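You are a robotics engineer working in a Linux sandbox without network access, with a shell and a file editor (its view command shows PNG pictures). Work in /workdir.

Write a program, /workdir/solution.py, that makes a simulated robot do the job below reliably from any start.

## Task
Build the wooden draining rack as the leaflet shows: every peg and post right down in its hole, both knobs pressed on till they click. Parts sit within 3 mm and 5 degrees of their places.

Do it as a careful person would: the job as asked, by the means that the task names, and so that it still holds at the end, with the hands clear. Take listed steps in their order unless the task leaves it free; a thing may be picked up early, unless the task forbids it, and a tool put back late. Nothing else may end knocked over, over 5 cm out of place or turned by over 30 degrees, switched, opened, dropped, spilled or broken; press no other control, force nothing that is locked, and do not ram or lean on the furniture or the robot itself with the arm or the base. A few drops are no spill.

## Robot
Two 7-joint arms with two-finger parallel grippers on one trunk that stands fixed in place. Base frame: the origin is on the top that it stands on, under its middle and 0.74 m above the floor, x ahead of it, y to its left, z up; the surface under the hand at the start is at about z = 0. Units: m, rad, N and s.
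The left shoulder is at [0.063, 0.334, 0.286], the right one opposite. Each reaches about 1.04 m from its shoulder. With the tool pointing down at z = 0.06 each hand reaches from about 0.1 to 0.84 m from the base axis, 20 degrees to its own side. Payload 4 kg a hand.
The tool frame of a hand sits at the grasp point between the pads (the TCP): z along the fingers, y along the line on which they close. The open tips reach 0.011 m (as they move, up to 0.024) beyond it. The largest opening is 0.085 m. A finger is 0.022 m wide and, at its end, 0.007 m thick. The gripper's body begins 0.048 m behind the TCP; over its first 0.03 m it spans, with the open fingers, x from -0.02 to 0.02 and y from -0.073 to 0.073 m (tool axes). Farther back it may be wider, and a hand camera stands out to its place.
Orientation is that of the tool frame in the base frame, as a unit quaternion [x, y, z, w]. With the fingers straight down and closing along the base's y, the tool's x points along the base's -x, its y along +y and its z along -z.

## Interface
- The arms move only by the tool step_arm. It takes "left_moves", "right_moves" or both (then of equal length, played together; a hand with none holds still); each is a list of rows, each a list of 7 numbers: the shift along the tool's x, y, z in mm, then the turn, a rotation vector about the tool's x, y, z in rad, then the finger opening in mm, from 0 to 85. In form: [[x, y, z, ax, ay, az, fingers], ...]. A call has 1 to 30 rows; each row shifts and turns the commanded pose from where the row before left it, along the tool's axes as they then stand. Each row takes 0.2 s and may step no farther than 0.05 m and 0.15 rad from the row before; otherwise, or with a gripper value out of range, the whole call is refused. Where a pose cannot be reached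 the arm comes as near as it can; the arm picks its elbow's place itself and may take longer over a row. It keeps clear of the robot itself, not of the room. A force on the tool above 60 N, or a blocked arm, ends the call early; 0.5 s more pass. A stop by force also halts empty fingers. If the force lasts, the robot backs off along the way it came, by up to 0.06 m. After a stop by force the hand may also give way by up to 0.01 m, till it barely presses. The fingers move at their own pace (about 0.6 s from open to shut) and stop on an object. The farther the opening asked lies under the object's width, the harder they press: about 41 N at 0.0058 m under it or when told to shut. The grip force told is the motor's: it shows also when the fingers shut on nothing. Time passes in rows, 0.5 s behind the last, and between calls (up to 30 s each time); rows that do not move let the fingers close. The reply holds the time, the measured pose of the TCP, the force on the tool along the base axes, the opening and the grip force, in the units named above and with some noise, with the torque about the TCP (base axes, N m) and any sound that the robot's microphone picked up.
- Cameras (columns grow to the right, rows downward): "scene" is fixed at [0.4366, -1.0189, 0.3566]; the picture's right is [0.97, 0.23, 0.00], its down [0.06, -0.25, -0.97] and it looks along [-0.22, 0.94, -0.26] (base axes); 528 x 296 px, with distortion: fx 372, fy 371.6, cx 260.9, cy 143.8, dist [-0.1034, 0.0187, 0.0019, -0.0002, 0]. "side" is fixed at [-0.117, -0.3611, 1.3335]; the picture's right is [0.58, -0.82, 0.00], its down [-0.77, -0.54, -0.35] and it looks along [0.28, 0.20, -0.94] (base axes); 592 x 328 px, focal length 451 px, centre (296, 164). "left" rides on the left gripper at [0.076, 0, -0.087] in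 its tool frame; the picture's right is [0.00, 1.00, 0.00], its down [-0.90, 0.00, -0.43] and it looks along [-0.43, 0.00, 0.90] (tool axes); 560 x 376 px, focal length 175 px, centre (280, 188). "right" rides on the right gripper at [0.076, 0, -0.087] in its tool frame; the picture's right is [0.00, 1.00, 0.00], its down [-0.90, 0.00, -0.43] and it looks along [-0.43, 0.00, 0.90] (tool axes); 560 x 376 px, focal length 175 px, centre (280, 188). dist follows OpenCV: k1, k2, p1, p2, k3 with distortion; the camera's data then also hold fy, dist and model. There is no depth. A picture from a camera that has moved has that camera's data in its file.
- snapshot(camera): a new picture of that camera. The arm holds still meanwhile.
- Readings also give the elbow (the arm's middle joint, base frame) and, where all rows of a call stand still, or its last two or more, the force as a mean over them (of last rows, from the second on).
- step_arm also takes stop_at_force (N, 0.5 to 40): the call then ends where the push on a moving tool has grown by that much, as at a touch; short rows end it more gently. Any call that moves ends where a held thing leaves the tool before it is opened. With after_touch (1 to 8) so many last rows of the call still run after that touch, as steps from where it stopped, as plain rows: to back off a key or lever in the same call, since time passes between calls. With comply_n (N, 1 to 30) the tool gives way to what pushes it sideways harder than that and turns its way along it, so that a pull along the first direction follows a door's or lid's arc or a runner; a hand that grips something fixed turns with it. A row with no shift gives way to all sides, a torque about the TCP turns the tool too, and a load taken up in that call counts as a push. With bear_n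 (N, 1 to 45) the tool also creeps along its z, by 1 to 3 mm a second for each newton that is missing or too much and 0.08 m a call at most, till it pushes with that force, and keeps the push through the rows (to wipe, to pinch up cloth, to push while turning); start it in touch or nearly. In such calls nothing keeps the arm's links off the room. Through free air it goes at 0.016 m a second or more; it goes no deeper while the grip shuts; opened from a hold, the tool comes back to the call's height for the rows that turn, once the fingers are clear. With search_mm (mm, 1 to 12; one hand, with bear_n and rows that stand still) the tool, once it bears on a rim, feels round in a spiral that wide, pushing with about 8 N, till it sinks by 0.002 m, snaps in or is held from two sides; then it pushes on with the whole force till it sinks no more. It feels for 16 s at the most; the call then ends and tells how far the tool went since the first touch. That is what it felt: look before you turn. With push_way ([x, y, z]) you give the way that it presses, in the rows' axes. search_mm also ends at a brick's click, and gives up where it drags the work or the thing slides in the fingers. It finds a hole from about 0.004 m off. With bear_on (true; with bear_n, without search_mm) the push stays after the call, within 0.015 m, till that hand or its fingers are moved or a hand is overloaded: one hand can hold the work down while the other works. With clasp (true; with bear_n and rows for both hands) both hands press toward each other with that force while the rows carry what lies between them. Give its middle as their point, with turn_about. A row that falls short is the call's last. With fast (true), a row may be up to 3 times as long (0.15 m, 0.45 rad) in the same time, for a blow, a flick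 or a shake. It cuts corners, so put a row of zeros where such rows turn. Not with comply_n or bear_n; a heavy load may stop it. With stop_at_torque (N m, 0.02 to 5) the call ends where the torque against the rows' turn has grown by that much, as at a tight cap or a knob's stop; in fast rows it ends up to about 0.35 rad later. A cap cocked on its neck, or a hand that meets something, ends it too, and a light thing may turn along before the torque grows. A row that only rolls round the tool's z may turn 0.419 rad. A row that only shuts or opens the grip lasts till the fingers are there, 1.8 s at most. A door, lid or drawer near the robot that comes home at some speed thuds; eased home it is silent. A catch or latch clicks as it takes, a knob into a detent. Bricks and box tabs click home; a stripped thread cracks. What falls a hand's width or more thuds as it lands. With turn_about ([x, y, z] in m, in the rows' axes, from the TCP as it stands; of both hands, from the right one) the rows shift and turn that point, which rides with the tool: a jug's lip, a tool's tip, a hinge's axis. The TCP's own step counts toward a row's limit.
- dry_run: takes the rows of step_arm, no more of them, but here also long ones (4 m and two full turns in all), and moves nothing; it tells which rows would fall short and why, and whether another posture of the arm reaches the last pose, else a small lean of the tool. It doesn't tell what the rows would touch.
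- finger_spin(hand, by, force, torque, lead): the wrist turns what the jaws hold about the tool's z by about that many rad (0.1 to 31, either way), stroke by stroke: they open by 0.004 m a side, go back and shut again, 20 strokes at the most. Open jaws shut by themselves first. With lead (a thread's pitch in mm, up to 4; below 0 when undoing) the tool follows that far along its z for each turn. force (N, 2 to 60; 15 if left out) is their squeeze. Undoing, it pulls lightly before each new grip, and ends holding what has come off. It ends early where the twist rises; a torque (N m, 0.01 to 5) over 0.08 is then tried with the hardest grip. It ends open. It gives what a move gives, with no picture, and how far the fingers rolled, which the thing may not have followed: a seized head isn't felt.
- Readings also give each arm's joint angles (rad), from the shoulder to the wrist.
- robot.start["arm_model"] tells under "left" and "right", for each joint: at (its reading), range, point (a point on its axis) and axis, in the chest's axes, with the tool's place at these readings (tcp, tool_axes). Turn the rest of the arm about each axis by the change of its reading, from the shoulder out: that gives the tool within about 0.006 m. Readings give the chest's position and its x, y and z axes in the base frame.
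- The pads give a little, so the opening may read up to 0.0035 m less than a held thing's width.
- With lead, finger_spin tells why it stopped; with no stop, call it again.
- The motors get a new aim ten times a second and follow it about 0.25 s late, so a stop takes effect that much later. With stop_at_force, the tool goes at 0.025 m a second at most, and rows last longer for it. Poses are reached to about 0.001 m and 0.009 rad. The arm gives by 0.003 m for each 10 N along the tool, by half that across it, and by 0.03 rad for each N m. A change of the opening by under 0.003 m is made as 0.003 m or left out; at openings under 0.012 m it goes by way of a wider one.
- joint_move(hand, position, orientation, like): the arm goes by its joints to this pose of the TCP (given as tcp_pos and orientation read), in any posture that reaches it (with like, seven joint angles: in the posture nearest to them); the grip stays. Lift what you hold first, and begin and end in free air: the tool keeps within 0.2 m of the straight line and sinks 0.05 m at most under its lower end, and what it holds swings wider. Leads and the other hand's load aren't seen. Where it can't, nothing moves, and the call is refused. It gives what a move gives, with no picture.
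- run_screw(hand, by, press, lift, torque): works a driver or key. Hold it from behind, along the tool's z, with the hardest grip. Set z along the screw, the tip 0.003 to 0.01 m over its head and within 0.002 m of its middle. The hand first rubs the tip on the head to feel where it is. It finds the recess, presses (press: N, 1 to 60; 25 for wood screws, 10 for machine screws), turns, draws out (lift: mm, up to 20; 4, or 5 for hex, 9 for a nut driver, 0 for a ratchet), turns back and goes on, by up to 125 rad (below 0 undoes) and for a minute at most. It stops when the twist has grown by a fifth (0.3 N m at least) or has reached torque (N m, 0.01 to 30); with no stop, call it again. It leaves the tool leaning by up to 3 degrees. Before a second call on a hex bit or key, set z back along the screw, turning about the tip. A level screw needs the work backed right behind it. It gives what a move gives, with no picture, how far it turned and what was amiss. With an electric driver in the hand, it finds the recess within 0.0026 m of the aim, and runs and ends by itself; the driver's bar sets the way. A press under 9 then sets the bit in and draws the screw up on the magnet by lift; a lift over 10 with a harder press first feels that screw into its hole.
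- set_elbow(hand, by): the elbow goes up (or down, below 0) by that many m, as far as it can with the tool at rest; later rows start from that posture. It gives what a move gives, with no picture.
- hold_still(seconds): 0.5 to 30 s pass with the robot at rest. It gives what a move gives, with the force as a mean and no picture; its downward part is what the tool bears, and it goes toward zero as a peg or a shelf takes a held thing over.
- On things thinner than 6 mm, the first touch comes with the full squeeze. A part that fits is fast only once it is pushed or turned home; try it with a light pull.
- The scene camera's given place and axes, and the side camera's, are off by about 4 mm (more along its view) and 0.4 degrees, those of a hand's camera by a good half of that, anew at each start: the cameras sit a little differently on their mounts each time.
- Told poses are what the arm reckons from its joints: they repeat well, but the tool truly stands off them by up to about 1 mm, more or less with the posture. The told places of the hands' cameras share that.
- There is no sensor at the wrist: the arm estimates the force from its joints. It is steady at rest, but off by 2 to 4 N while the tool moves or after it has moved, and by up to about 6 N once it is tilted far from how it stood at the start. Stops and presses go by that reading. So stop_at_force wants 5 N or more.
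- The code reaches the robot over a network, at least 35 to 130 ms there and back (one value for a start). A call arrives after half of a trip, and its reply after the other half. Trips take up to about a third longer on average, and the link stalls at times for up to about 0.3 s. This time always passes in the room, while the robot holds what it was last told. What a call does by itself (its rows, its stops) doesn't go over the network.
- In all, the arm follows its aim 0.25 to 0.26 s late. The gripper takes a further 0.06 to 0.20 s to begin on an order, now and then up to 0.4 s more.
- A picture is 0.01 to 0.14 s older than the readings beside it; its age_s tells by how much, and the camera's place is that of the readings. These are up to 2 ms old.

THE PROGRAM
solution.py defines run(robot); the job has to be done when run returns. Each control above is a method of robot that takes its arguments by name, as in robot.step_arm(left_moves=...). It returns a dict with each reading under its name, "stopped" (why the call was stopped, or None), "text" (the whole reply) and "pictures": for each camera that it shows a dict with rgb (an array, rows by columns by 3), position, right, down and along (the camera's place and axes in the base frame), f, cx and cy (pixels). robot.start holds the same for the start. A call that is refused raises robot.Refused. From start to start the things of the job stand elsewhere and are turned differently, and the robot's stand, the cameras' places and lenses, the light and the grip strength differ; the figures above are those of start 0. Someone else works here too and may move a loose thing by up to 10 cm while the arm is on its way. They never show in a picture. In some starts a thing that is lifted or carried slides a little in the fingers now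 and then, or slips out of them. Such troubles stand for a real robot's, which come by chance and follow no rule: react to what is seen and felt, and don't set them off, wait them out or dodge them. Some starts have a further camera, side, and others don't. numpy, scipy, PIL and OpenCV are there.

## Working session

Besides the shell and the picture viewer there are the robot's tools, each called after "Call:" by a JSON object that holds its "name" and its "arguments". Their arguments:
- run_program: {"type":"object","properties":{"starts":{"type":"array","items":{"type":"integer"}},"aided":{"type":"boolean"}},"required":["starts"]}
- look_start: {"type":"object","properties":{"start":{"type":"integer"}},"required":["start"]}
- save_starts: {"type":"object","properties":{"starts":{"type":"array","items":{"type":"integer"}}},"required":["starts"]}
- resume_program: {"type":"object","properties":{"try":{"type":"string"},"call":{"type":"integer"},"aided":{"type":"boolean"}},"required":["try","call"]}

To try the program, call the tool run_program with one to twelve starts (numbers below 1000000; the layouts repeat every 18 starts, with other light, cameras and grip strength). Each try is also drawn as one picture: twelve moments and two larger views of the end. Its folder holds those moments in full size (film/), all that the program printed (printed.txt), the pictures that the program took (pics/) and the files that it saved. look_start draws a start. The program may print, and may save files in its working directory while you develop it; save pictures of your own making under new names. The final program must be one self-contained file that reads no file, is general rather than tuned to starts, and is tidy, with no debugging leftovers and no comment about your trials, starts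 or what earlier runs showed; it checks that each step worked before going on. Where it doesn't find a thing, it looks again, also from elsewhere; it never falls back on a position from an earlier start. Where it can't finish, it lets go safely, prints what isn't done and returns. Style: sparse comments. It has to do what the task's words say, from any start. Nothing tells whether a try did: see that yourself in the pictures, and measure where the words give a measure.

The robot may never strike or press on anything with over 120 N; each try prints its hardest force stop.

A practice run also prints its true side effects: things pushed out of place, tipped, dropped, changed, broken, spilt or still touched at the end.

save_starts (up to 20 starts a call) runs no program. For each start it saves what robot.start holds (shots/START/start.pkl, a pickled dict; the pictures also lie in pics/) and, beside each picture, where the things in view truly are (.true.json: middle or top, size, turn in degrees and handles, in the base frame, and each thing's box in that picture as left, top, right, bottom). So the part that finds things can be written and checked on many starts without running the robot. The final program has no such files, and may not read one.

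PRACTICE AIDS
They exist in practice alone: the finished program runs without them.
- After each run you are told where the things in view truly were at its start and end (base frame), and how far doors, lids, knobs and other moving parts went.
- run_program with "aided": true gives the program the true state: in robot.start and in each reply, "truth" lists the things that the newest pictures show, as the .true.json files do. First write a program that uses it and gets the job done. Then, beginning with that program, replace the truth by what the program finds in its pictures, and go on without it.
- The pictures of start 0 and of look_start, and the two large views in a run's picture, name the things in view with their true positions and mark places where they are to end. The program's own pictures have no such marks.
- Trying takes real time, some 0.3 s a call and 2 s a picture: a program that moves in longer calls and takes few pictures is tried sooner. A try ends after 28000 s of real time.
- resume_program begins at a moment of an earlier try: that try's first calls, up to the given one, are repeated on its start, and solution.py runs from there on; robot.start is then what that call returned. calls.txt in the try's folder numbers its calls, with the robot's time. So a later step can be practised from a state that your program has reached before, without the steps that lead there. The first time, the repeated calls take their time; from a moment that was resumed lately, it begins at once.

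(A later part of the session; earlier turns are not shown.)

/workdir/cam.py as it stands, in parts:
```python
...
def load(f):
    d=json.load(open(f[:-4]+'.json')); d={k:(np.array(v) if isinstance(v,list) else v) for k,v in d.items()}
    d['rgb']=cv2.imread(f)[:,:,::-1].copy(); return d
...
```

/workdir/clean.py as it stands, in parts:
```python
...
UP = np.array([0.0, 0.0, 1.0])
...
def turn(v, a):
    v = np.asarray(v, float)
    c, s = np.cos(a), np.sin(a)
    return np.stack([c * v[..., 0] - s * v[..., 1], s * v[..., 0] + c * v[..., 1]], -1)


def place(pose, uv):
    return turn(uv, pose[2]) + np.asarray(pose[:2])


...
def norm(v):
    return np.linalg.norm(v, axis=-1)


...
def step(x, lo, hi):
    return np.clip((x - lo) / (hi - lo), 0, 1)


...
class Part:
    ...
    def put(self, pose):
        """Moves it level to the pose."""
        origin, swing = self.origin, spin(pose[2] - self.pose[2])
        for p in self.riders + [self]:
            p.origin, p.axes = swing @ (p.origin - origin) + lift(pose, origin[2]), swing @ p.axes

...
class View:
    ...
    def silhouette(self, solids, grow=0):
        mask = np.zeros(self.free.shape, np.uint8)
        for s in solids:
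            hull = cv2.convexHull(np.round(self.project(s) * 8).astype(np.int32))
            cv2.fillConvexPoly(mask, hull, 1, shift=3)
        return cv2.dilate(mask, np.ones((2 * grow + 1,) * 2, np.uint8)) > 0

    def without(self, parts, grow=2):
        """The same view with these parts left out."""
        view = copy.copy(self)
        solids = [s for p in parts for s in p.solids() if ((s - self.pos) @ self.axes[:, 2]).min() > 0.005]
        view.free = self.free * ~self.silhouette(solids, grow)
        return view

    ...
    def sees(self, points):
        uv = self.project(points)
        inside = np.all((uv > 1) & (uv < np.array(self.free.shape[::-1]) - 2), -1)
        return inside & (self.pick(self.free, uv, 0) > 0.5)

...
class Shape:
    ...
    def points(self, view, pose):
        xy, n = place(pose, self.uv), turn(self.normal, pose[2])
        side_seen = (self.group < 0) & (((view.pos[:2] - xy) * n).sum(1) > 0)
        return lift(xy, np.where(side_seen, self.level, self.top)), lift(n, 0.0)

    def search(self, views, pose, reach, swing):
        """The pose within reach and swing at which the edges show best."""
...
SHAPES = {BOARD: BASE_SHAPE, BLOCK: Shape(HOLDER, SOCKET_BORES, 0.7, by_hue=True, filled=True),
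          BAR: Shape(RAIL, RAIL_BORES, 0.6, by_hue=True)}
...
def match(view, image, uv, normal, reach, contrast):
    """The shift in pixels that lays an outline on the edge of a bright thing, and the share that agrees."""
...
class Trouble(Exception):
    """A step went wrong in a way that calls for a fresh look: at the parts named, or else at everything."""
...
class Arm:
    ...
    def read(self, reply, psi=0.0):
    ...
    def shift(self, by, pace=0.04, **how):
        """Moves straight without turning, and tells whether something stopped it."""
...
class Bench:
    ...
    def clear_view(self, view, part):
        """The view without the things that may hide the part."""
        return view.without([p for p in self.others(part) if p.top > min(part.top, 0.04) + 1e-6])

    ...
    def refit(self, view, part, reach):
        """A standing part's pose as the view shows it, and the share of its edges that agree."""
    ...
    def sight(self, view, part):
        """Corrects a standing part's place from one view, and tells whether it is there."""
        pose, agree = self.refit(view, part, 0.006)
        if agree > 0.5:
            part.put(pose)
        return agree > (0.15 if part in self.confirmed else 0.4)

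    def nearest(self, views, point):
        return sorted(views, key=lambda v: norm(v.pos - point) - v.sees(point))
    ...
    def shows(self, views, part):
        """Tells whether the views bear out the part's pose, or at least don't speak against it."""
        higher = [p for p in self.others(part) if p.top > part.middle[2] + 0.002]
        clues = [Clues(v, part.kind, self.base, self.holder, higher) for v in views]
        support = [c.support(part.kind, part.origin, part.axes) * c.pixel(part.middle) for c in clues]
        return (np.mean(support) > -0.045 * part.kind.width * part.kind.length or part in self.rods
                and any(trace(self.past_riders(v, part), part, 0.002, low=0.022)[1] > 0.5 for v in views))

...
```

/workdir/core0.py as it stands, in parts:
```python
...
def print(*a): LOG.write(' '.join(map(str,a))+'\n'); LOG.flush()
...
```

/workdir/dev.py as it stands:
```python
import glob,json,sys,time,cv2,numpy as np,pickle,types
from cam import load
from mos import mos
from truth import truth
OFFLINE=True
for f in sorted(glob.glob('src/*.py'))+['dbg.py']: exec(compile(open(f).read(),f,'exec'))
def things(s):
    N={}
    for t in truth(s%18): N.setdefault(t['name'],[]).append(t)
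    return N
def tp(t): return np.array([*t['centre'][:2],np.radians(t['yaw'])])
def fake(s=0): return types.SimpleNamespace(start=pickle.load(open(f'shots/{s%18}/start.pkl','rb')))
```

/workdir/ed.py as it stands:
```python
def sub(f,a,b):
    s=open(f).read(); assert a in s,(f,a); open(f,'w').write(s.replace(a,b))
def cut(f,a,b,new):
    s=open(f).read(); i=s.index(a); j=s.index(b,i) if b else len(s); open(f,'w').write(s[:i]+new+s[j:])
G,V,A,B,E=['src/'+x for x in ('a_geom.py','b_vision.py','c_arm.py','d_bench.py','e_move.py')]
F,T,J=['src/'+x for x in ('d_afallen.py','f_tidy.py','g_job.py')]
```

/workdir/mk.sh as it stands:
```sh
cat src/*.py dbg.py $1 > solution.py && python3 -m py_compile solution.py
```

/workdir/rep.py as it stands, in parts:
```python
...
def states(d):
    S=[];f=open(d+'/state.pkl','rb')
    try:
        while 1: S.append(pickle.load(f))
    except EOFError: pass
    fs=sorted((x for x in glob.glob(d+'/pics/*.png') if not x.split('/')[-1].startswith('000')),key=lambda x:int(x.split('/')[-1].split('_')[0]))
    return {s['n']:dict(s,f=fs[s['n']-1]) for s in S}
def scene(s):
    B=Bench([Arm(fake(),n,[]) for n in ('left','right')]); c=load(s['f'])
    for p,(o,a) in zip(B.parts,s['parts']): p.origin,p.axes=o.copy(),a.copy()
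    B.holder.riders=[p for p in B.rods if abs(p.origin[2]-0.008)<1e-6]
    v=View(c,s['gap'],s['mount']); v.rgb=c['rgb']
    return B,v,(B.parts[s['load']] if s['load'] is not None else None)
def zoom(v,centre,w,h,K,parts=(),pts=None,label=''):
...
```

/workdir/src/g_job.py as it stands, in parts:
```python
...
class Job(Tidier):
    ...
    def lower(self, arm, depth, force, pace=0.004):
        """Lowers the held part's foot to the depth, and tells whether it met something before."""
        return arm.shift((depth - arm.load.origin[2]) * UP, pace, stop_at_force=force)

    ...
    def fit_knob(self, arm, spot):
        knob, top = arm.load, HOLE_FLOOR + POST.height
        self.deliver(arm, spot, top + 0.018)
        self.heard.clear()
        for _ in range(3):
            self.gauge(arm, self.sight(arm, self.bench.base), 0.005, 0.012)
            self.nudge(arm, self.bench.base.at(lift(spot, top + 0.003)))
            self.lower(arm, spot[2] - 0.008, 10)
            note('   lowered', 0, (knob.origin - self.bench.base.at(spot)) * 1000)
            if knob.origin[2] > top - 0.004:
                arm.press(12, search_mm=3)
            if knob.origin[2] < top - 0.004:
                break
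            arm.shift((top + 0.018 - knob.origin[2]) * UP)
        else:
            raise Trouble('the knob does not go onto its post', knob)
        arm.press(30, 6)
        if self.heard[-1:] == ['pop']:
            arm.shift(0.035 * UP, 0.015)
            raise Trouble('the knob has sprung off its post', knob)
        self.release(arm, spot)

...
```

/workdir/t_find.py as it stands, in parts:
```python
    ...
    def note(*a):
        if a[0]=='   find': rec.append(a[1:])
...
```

View /workdir/viz/a.png

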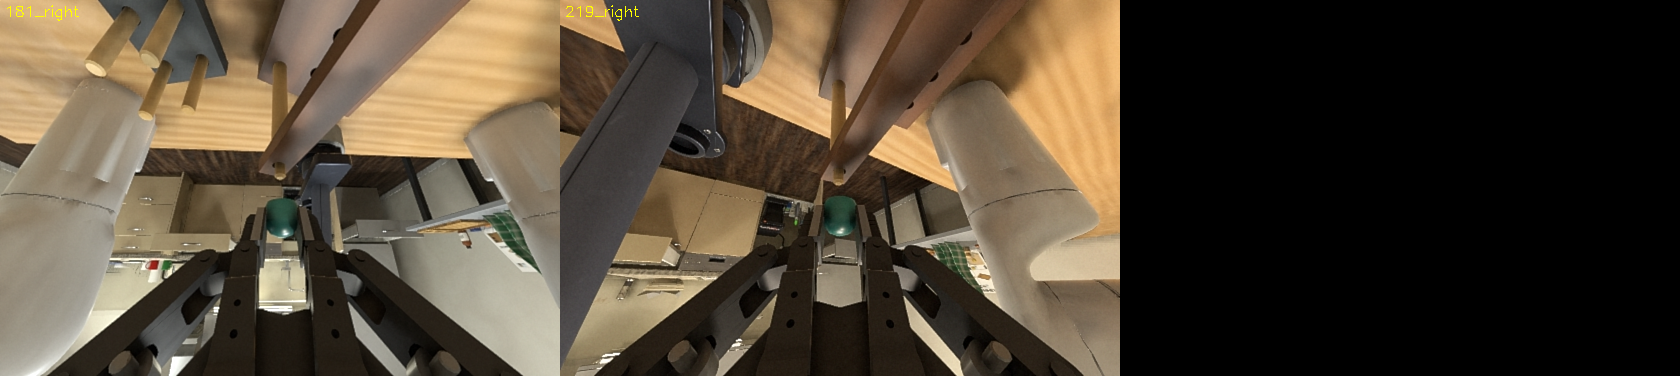

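```bash
cd /workdir && cat > /tmp/t.py <<'EOF'
from rep import *
import re
out=[]
# all base/holder sights with low agree in debug runs
for d in sorted(glob.glob('runs/03[0-6]_*')):
    try: L=open(d+'/log.txt').read().split('\n')
    except: continue
    S=None
    for i,l in enumerate(L):
        m=re.match(r'\s+sight (base|holder) .* ([\d.]+)$',l)
        if m and float(m[2])<0.52 and 'look#' in L[i-1]:
            n=int(re.search(r'#(\d+)',L[i-1])[1]); S=S or states(d)
            B,v,p=scene(S[n]); part=B.base if m[1]=='base' else B.holder
            sh=SHAPES[part.kind]; cv=B.clear_view(v,part)
            shown=cv.sees(sh.points(v,part.pose)[0]).mean()
            print(d,n,m[1],m[2],'shown %.3f'%shown,'ratio %.2f'%(float(m[2])/min(shown/0.15,1)),p and p.kind.name)
            out.append(zoom(v,(280,120),400,240,1,[],sh.points(v,part.pose)[0][cv.sees(sh.points(v,part.pose)[0])],'%s %d'%(d[-8:],n)))
out=out[:11]+[cv2.imread('runs/037_start2005/pics/605_right.png')[::2,::2]]
mos(out,'viz/a.png',4,1)
EOF
PYTHONPATH=.:$PYTHONPATH python3 /tmp/t.py
```

```text
runs/030_start539 118 base 0.481 shown 0.216 ratio 0.48 None
runs/031_start449 93 base 0.500 shown 0.246 ratio 0.50 pot
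runs/031_start449 95 base 0.500 shown 0.216 ratio 0.50 None
runs/031_start557 145 base 0.517 shown 0.243 ratio 0.52 pot
runs/031_start557 147 base 0.449 shown 0.216 ratio 0.45 None
runs/032_start1004 39 base 0.500 shown 0.445 ratio 0.50 knob
runs/032_start1004 40 base 0.457 shown 0.445 ratio 0.46 knob
runs/032_start1004 41 base 0.469 shown 0.443 ratio 0.47 None
runs/032_start1011 42 base 0.368 shown 0.156 ratio 0.37 knob
runs/035_start1013 53 base 0.422 shown 0.249 ratio 0.42 knob
runs/035_start1013 54 base 0.411 shown 0.249 ratio 0.41 knob
runs/035_start1013 55 base 0.411 shown 0.246 ratio 0.41 None
runs/035_start1015 35 base 0.428 shown 0.514 ratio 0.43 knob
runs/035_start1015 36 base 0.415 shown 0.467 ratio 0.41 None
runs/035_start1015 40 base 0.190 shown 0.230 ratio 0.19 knob
runs/035_start1016 31 base 0.506 shown 0.464 ratio 0.51 rail
```

View /workdir/viz/a.png

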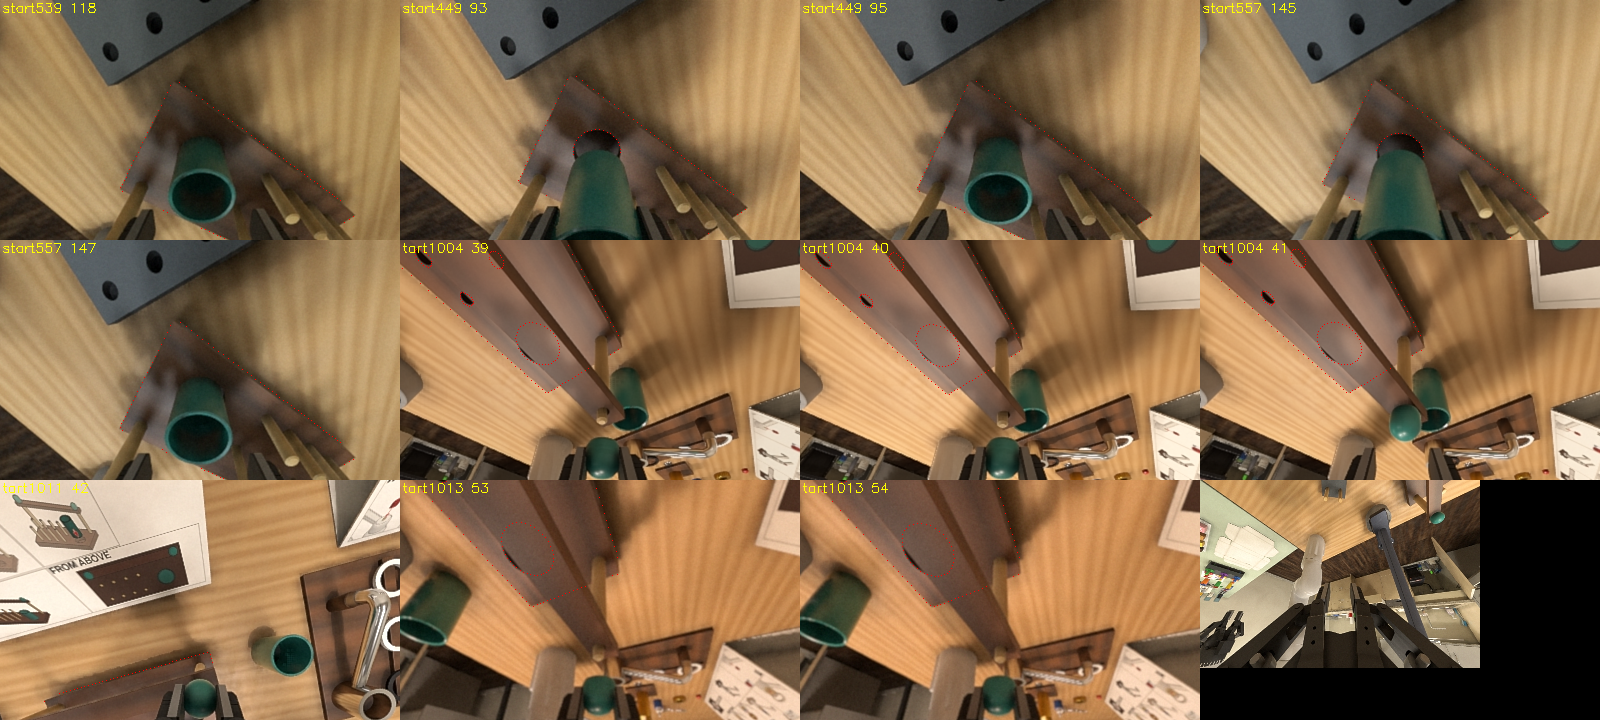

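```bash
cd /workdir && cp -r src src_old_ctx9 && cat > /tmp/e.py <<'EOF'
from ed import *
sub(V, '''    def without(self, parts, grow=2):
        """The same view with these parts left out."""
        view = copy.copy(self)
        solids = [s for p in parts for s in p.solids() if ((s - self.pos) @ self.axes[:, 2]).min() > 0.005]
        view.free = self.free * ~self.silhouette(solids, grow)
''', '''    def cut(self, solid):
        """The piece of a convex solid that lies before the camera."""
        depth = ((solid - self.pos) @ self.axes[:, 2:]) - 0.015
        front, behind = depth[:, 0] > 0, depth[:, 0] <= 0
        share = depth[front, None] / (depth[front, None] - depth[behind])
        return np.vstack([solid[front], *(solid[front, None] * (1 - share) + solid[behind] * share)])

    def without(self, parts, grow=2):
        """The same view with these parts left out."""
        view, solids = copy.copy(self), [self.cut(s) for p in parts for s in p.solids()]
        view.free = self.free * ~self.silhouette([s for s in solids if len(s)], grow)
''')
sub(B, '''        """Corrects a standing part's place from one view, and tells whether it is there."""
''', '''        """Corrects a standing part's place from one view, and tells whether it is there as far as that shows."""
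''')
sub(B, '''        return agree > (0.15 if part in self.confirmed else 0.4)
''', '''        return agree >= (0.15 if part in self.confirmed else 0.4) * self.exposure(view, part)

    def exposure(self, view, part):
        """From 0 for a flat part that is out of sight to 1 for one with plenty of edges in view."""
        if part.kind not in SHAPES:
            return 1.0
        points, _ = SHAPES[part.kind].points(view, part.pose)
        return step(self.clear_view(view, part).sees(points).mean(), 0.05, 0.25)
''')
sub(J, '''            self.lower(arm, spot[2] - 0.008, 10)
''', '''            if not self.lower(arm, spot[2] - 0.008, 10):
                arm.shift(0.04 * UP, 0.015)
                raise Trouble('the post is not under the knob', self.bench.base, knob)
''')
EOF
PYTHONPATH=. python3 /tmp/e.py && sh mk.sh && cat > /tmp/t.py <<'EOF'
from rep import *
import re
from multiprocessing import Pool
def one(d):
    try: L=open(d+'/log.txt').read().split('\n')
    except: return []
    S=states(d); R=[]
    for i,l in enumerate(L):
        m=re.match(r'\s+sight (base|holder) \[(.*)\] ([\d.]+)$',l)
        if m and 'look#' in L[i-1] and float(m[3])<0.9:
            n=int(re.search(r'#(\d+)',L[i-1])[1])
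            B,v,p=scene(S[n]); part=B.base if m[1]=='base' else B.holder
            pose,agree=B.refit(v,part,0.006)
            R.append((d[-9:],n,m[1],float(m[3]),agree,float(B.exposure(v,part)),np.array(m[2].split(),float),(pose-part.pose)*1000,p and p.kind.name))
    return R
R=sum(Pool(4).map(one,sorted(glob.glob('runs/03[0-6]_*'))),[])
print(len(R))
for r in sorted(R,key=lambda r:r[4]/max(r[5],1e-3))[:14]: print(*[x if not isinstance(x,float) else round(x,2) for x in r])
print('changed most')
for r in sorted(R,key=lambda r:-norm((r[6]-r[7])*(1,1,0.13)))[:12]: print(*[x if not isinstance(x,float) else round(x,2) for x in r])
print('old/new mean |corr|',np.mean([norm(r[6]*(1,1,.13)) for r in R]),np.mean([norm(r[7]*(1,1,.13)) for r in R]))
print(np.percentile([r[5] for r in R],[0,1,5,20]))
EOF
PYTHONPATH=.:$PYTHONPATH python3 /tmp/t.py; cat t_rel.py | head -30; nproc
```

```text
561
start1016 31 base 0.51 0.51 1.0 [  0.6   3.8 -25. ] [  0.581   3.779 -24.96 ] rail
_start449 93 base 0.5 0.5 0.98 [-0.037 -0.464 -1.597] [-0.037 -0.464 -1.597] pot
_start557 145 base 0.52 0.52 0.97 [ 0.022 -0.328  0.284] [ 0.022 -0.328  0.284] pot
_start557 147 base 0.45 0.45 0.83 [ 0.382  0.301 -2.055] [ 0.382  0.301 -2.055] None
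_start539 95 base 0.56 0.56 1.0 [0.164 0.265 0.873] [0.164 0.265 0.873] pot
_start539 115 base 0.57 0.57 1.0 [ 1.1  0.2 10.9] [ 1.11   0.205 10.854] pot
_start539 96 base 0.55 0.55 0.97 [ 0.029  0.023 -1.581] [ 0.029  0.023 -1.581] pot
_start449 92 base 0.57 0.57 1.0 [1.3 2.4 7.1] [1.262 2.355 7.069] pot
_start539 93 base 0.57 0.57 0.98 [-0.229 -0.091 -2.765] [-0.229 -0.091 -2.765] pot
_start539 118 base 0.48 0.48 0.83 [ 0.633  0.363 -3.162] [ 0.633  0.363 -3.162] None
_start557 144 base 0.59 0.59 1.0 [ 1.38  -0.678 -2.413] [ 1.38  -0.678 -2.413] pot
_start449 95 base 0.5 0.5 0.83 [0.472 0.121 1.959] [0.472 0.121 1.959] None
start1016 32 base 0.63 0.63 1.0 [  1.3   4.2 -28.2] [  1.304   4.153 -28.176] rail
start1004 24 base 0.66 0.66 1.0 [ 0.188  0.03  -1.346] [ 0.188  0.03  -1.346] post
changed most
start1004 41 base 0.47 0.76 0.43 [ 1.625  0.129 -3.593] [ 3.958  0.215 15.119] None
start1004 39 base 0.5 0.84 0.45 [ 1.662  0.145 -2.86 ] [ 4.091  1.072 11.496] knob
start1004 40 base 0.46 0.95 0.46 [ 2.3 -0.  -7.5] [3.543 1.141 3.23 ] knob
start1013 53 base 0.42 0.49 0.27 [-0.231  0.276  0.954] [-0.216  0.374  2.662] knob
start1013 55 base 0.41 0.51 0.28 [-0.165  0.129  1.859] [-0.214  0.234  2.672] None
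start1013 54 base 0.41 0.49 0.27 [-0.1    0.366  2.408] [-0.21   0.433  2.186] knob
start1015 40 base 0.19 0.26 0.17 [-0.398  0.004  1.605] [-0.407  0.096  1.219] knob
start1015 39 base 0.62 0.64 0.42 [-0.247  0.006 -1.753] [-0.28   0.098 -1.893] knob
start1015 36 base 0.41 1.0 0.65 [-0.073  0.256 -0.286] [-0.066  0.293  0.258] None
_start552 95 base 0.85 0.85 0.75 [  0.9  -0.1 -13.6] [  0.852  -0.142 -13.579] None
start1016 51 base 0.89 0.89 1.0 [3.  0.8 6.6] [3.042 0.756 6.647] knob
_start547 119 base 0.88 0.88 1.0 [-0.8 -1.2  4.8] [-0.762 -1.153  4.765] peg
old/new mean |corr| 0.6172358453600714 0.6300815197716502
[0.173 0.291 0.665 0.993]
from rep import *
import re,dev
rows=[]; rec=[]
dev.note=lambda *a: rec.append(a)
ds=sorted(glob.glob('runs/02[2-9]*')+glob.glob('runs/03*'))
for d in ds[int(sys.argv[1])::2]:
    if not os.path.exists(d+'/state.pkl'): continue
    L=open(d+'/log.txt').read().split('\n'); want=None; eps=[]
    for i,l in enumerate(L):
        if l.startswith('RESULT') and 'tamp' not in l: want=l.split()[1]
        if l.startswith('TROUBLE'): want=None
        m=re.match(r'\s+look#(\d+)',l)
        if m and want: eps.append((int(m.group(1)),want)); want=None
    try: S=states(d)
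    except Exception: continue
    J=Job(fake())
    for n,kind in eps:
        B,v,p=scene(S[n]); prev=S[n-1]['load']
        if prev is None: continue
        B.base.riders=[q for q in B.parts[2:] if any(norm(q.origin-B.base.at(s[2]))<0.0015 for s in J.steps)]
        q=B.parts[prev]; B.sight(v,B.base); rec.clear()
        ok=B.shows([v],q)
        tr=trace(B.past_riders(v,q),q,0.002,low=0.022)[1] if q in B.rods else 0
        rows.append((d,n,q.kind.name,ok,float(rec[-1][2][0]),tr))
pickle.dump(rows,open('/tmp/rel%s.pkl'%sys.argv[1],'wb'))
2
```

```bash
cd /workdir && cat > /tmp/t.py <<'EOF'
from rep import *
import re
from multiprocessing import Pool
def one(d):
    try: L=open(d+'/log.txt').read().split('\n')
    except: return []
    S=states(d); R=[]
    for i,l in enumerate(L):
        m=re.match(r'\s+sight (base|holder|rail) \[(.*)\] ([\d.]+)$',l)
        if m and 'look#' in L[i-1]:
            n=int(re.search(r'#(\d+)',L[i-1])[1])
            B,v,p=scene(S[n]); part=getattr(B,m[1])
            e=float(B.exposure(v,part))
            if e<0.8:
                pose,agree=B.refit(v,part,0.006)
                cam=v.tool[:2]; uv=turn(cam-part.pose[:2],-part.pose[2])
                R.append((d[-9:],n,m[1],float(m[3]),float(agree),e,float(1000*norm(place(pose,uv)-cam)),p and p.kind.name))
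    return R
R=sum(Pool(2).map(one,sorted(glob.glob('runs/03[0-6]_*'))),[])
print(len(R))
for r in sorted(R,key=lambda r:r[5]): print(*[x if not isinstance(x,float) else round(x,2) for x in r],end=' | ')
EOF
PYTHONPATH=.:$PYTHONPATH python3 /tmp/t.py
```

```text
119
start1015 40 base 0.19 0.26 0.17 0.54 knob | start1013 53 base 0.42 0.49 0.27 0.53 knob | start1013 54 base 0.41 0.49 0.27 0.55 knob | start1004 97 base 0.69 0.69 0.28 0.19 None | start1011 57 base 0.6 0.6 0.28 0.98 knob | start1013 55 base 0.41 0.51 0.28 0.4 None | start1011 58 base 0.6 0.6 0.3 0.07 knob | start1015 34 base 0.62 0.62 0.3 2.82 knob | start1004 94 base 0.62 0.62 0.35 0.83 pot | start1004 95 base 0.66 0.66 0.35 0.33 pot | start1006 39 base 0.73 0.73 0.38 0.56 knob | start1006 40 base 0.71 0.71 0.38 0.29 knob | start1015 39 base 0.62 0.64 0.42 0.18 knob | _start441 97 base 0.89 0.89 0.43 0.31 None | start1004 41 base 0.47 0.76 0.43 5.92 None | start1004 39 base 0.5 0.84 0.45 5.78 knob | start1004 40 base 0.46 0.95 0.46 4.16 knob | start1006 41 base 0.88 0.88 0.53 0.45 None | start1011 42 base 0.37 0.37 0.53 0.18 knob | start1011 41 base 0.53 0.53 0.54 1.4 knob | start1011 135 base 1.0 1.0 0.6 0.56 None | start1013 109 base 0.95 0.95 0.62 0.12 None | start1003 15 holder 1.0 1.0 0.63 0.75 None | start1015 88 holder 0.84 0.84 0.63 4.47 None | _start529 55 base 0.9 1.0 0.64 0.38 None | start1007 100 base 0.71 0.71 0.64 0.48 None | start1011 16 holder 0.89 0.88 0.65 0.17 None | _start527 100 base 0.97 0.97 0.65 0.69 None | start1009 95 base 0.98 0.98 0.65 0.12 None | start1015 36 base 0.41 1.0 0.65 0.27 None | _start547 16 holder 1.0 1.0 0.66 0.26 None | _start552 15 holder 1.0 1.0 0.66 0.67 None | _start529 36 base 0.83 0.96 0.67 0.36 None | _start547 147 base 0.76 0.76 0.67 0.24 None | start1011 17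 base 0.73 0.74 0.67 1.08 post | start1011 18 base 0.73 0.73 0.67 0.16 post | start1011 59 base 0.9 0.9 0.68 0.7 None | _start533 15 holder 1.0 1.0 0.68 1.56 None | start1002 15 holder 1.0 1.0 0.68 0.73 None | start1011 15 holder 0.93 0.93 0.68 2.14 None | start1003 15 holder 1.0 1.0 0.68 0.71 None | _start547 114 base 0.87 0.87 0.69 0.33 None | _start534 15 holder 1.0 1.0 0.7 0.75 None | _start441 15 holder 0.93 0.93 0.7 2.55 None | _start441 16 holder 0.94 0.95 0.7 0.18 None | _start534 15 holder 1.0 1.0 0.7 1.31 None | _start539 15 holder 1.0 1.0 0.7 0.4 None | _start557 15 holder 0.8 0.8 0.7 2.39 None | _start557 16 holder 0.8 0.8 0.7 0.51 None | start1003 15 holder 1.0 1.0 0.7 0.64 None | _start529 34 base 0.83 0.96 0.71 0.88 knob | _start547 15 holder 0.95 0.95 0.72 1.57 None | start1007 16 holder 1.0 1.0 0.72 0.38 None | start1010 15 holder 1.0 1.0 0.72 1.3 None | _start529 53 base 0.85 0.99 0.72 1.34 knob | _start529 102 base 0.85 0.85 0.72 0.46 None | _start529 15 holder 1.0 1.0 0.73 0.91 None | _start539 15 holder 1.0 1.0 0.73 0.62 None | _start529 16 holder 1.0 1.0 0.73 0.39 None | start1001 16 holder 0.9 0.89 0.73 0.33 None | start1006 16 holder 1.0 1.0 0.73 0.43 None | start1007 15 holder 1.0 1.0 0.73 0.69 None | start1008 16 holder 0.68 0.68 0.73 0.11 None | start1009 16 holder 1.0 1.0 0.73 0.2 None | _start547 108 base 0.88 0.88 0.73 0.29 None | _start529 83 base 0.86 0.86 0.75 0.13 None | _start529 96 base 0.93 0.93 0.75 0.55 None | _start552 95 base 0.85 0.85 0.75 2.04 None | _start529 16 holder 1.0 1.0 0.75 0.56 None | _start533 16 holder 1.0 1.0 0.75 0.38 None | _start534 16 holder 1.0 1.0 0.75 0.35 None | _start539 16 holder 1.0 1.0 0.75 0.44 None | _start529 15 holder 1.0 1.0 0.75 1.71 None | _start534 16 holder 1.0 1.0 0.75 0.77 None | _start539 16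 holder 1.0 1.0 0.75 0.67 None | _start552 16 holder 1.0 1.0 0.75 0.51 None | start1001 15 holder 1.0 1.0 0.75 0.37 None | start1003 16 holder 1.0 1.0 0.75 0.45 None | start1004 16 holder 0.67 0.67 0.75 0.39 None | start1008 15 holder 0.69 0.69 0.75 0.63 None | start1012 15 holder 0.97 0.97 0.75 1.0 None | start1014 15 holder 0.89 0.89 0.75 1.24 None | start1014 16 holder 0.81 0.81 0.75 0.39 None | start1003 16 holder 1.0 1.0 0.75 0.57 None | start1013 16 holder 0.82 0.82 0.75 0.92 None | start1003 16 holder 1.0 1.0 0.75 0.7 None | start1016 15 holder 1.0 1.0 0.75 2.21 None | start1016 16 holder 1.0 1.0 0.75 0.32 None | _start529 35 base 0.82 0.95 0.76 0.46 knob | _start529 54 base 0.87 0.99 0.76 1.07 knob | start1015 99 base 0.85 0.85 0.76 0.28 None | _start522 15 holder 0.93 0.93 0.77 1.16 None | _start522 16 holder 0.95 0.95 0.77 0.34 None | _start527 16 holder 0.83 0.83 0.77 0.29 None | _start449 15 holder 0.95 0.95 0.77 0.65 None | _start449 16 holder 0.95 0.95 0.77 0.86 None | start1002 16 holder 1.0 1.0 0.77 0.09 None | start1004 15 holder 0.67 0.67 0.77 1.81 None | start1006 15 holder 1.0 1.0 0.77 0.3 None | start1010 16 holder 0.98 0.98 0.77 0.95 None | start1012 16 holder 0.97 0.97 0.77 0.14 None | start1013 15 holder 0.78 0.78 0.77 1.08 None | start1015 15 holder 0.98 0.98 0.77 3.44 None | start1015 16 holder 1.0 1.0 0.77 0.13 None | start1016 16 holder 0.92 0.92 0.77 0.27 None | _start441 95 base 0.96 0.96 0.77 0.21 pot | _start534 95 base 0.88 0.88 0.77 1.75 None | _start539 98 base 0.64 0.64 0.77 1.38 None | start1016 107 base 0.75 0.75 0.77 0.35 None | _start527 15 holder 0.79 0.79 0.78 1.83 None | start1006 21 holder 1.0 1.0 0.78 0.46 None | start1009 15 holder 1.0 1.0 0.78 1.96 None | start1016 15 holder 0.95 0.95 0.78 1.8 None | _start529 103 base 0.8 0.8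 0.79 1.87 None | _start533 97 base 0.87 0.87 0.79 0.39 None | _start441 94 base 0.97 0.97 0.79 0.38 pot | start1002 95 base 0.79 0.79 0.79 2.32 None | start1010 99 base 1.0 1.0 0.79 0.16 None | start1014 98 base 0.93 0.93 0.79 0.25 None | 
```

```bash
cd /workdir && cat > /tmp/e.py <<'EOF'
from ed import *
sub(B, '''        pose, agree = self.refit(view, part, 0.006)
        note('   sight', part.kind.name, (pose - part.pose) * 1000, agree)
        if agree > 0.5:
            part.put(pose)
        return agree >= (0.15 if part in self.confirmed else 0.4) * self.exposure(view, part)
''', '''        (pose, agree), exposure = self.refit(view, part, 0.006), self.exposure(view, part)
        note('   sight', part.kind.name, (pose - part.pose) * 1000, agree)
        if min(agree, exposure) > 0.5:
            part.put(pose)
        return agree >= (0.15 if part in self.confirmed else 0.4) * exposure
''')
EOF
PYTHONPATH=. python3 /tmp/e.py && sh mk.sh && (PYTHONPATH=.:$PYTHONPATH python3 t_rel.py 0 & PYTHONPATH=.:$PYTHONPATH python3 t_rel.py 1; wait) && python3 - <<'EOF'
import pickle
R=sum((pickle.load(open('/tmp/rel%d.pkl'%i,'rb')) for i in (0,1)),[])
print(len(R),[r for r in R if not r[3]])
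for k in ('knob','rail','pot','post','peg'): print(k,sorted((round(r[4],3),round(r[5],2)) for r in R if r[2]==k)[:5])
EOF
cat t_find.py | head -30
```

```text
912 [('runs/032_start1003', 41, 'knob', False, -0.43924894964426314, 0), ('runs/027_start452', 220, 'knob', False, -0.42642785630197627, 0)]
knob [(-0.439, 0), (-0.426, 0), (0.014, 0), (0.047, 0), (0.255, 0)]
rail [(-0.028, 0), (-0.002, 0), (0.0, 0), (0.001, 0), (0.001, 0)]
pot [(0.479, 0), (0.514, 0), (0.58, 0), (0.586, 0), (0.591, 0)]
post [(0.088, np.float64(0.43)), (0.093, np.float64(0.36)), (0.093, np.float64(0.4)), (0.114, np.float64(0.07)), (0.129, np.float64(0.21))]
peg [(-0.031, np.float64(0.48)), (-0.017, np.float64(0.45)), (-0.009, np.float64(0.43)), (-0.002, np.float64(0.03)), (-0.001, np.float64(0.0))]
from rep import *
import dev
def go(d):
    S=states(d)
    if 15 not in S: return
    J=Job(fake()); B=J.bench
    views=[View(load(S[k]['f']),S[k]['gap'],np.zeros(6)) for k in range(1,9)]
    rec=[]
    def note(*a):
        if a[0]=='   find': rec.append(a[1:])
    dev.note=note
    missed=B.find_all(views,[])
    st=int(d.split('start')[1]); N=things(st)
    T={'base':N['rack base'],'rail':N['cloth rail'],'pot':N['cutlery pot'],'knob':N['rail knob']}
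    txt=d[5:]+' missed %s'%[p.kind.name for p in missed]
    for k in T:
        good=[r[1]+r[3] for r in rec if r[0]==k and any(norm(r[2][:2]-tp(t)[:2])<0.012 for t in T[k])]
        bad=[(r[1]+r[3],r[2][:2]) for r in rec if r[0]==k and not any(norm(r[2][:2]-tp(t)[:2])<0.06 for t in T[k])]
        txt+=' | %s %.2f'%(k,(min if k=='knob' else max)(good,default=0))
        if bad: b=max(bad,key=lambda b:b[0]); txt+=' vs %.2f@%.2f,%.2f'%(b[0],*b[1])
    ok=all(any(norm(p.origin[:2]-tp(t)[:2])<0.012 for t in T[p.kind.name]) for p in (B.base,B.rail,B.pot,*B.knobs))
    print('OK ' if ok else 'BAD',txt,flush=True)
ds=[d for d in sorted(glob.glob('runs/0[1-9]*')) if os.path.exists(d+'/state.pkl') and len(glob.glob(d+'/pics/*.png'))>20]
k=int(sys.argv[1])
for d in ds[k::2]:
    try: go(d)
    except Exception as e: print('ERR',d,repr(e))
```

```bash
cd /workdir; (PYTHONPATH=.:$PYTHONPATH timeout 560 python3 t_find.py 0 > /tmp/f0.txt & PYTHONPATH=.:$PYTHONPATH timeout 560 python3 t_find.py 1 > /tmp/f1.txt; wait); cat /tmp/f0.txt /tmp/f1.txt | cut -c1-3 | sort | uniq -c; grep -v "^OK" /tmp/f0.txt /tmp/f1.txt | cut -c1-200 | head
```

```text
    116 OK 
```

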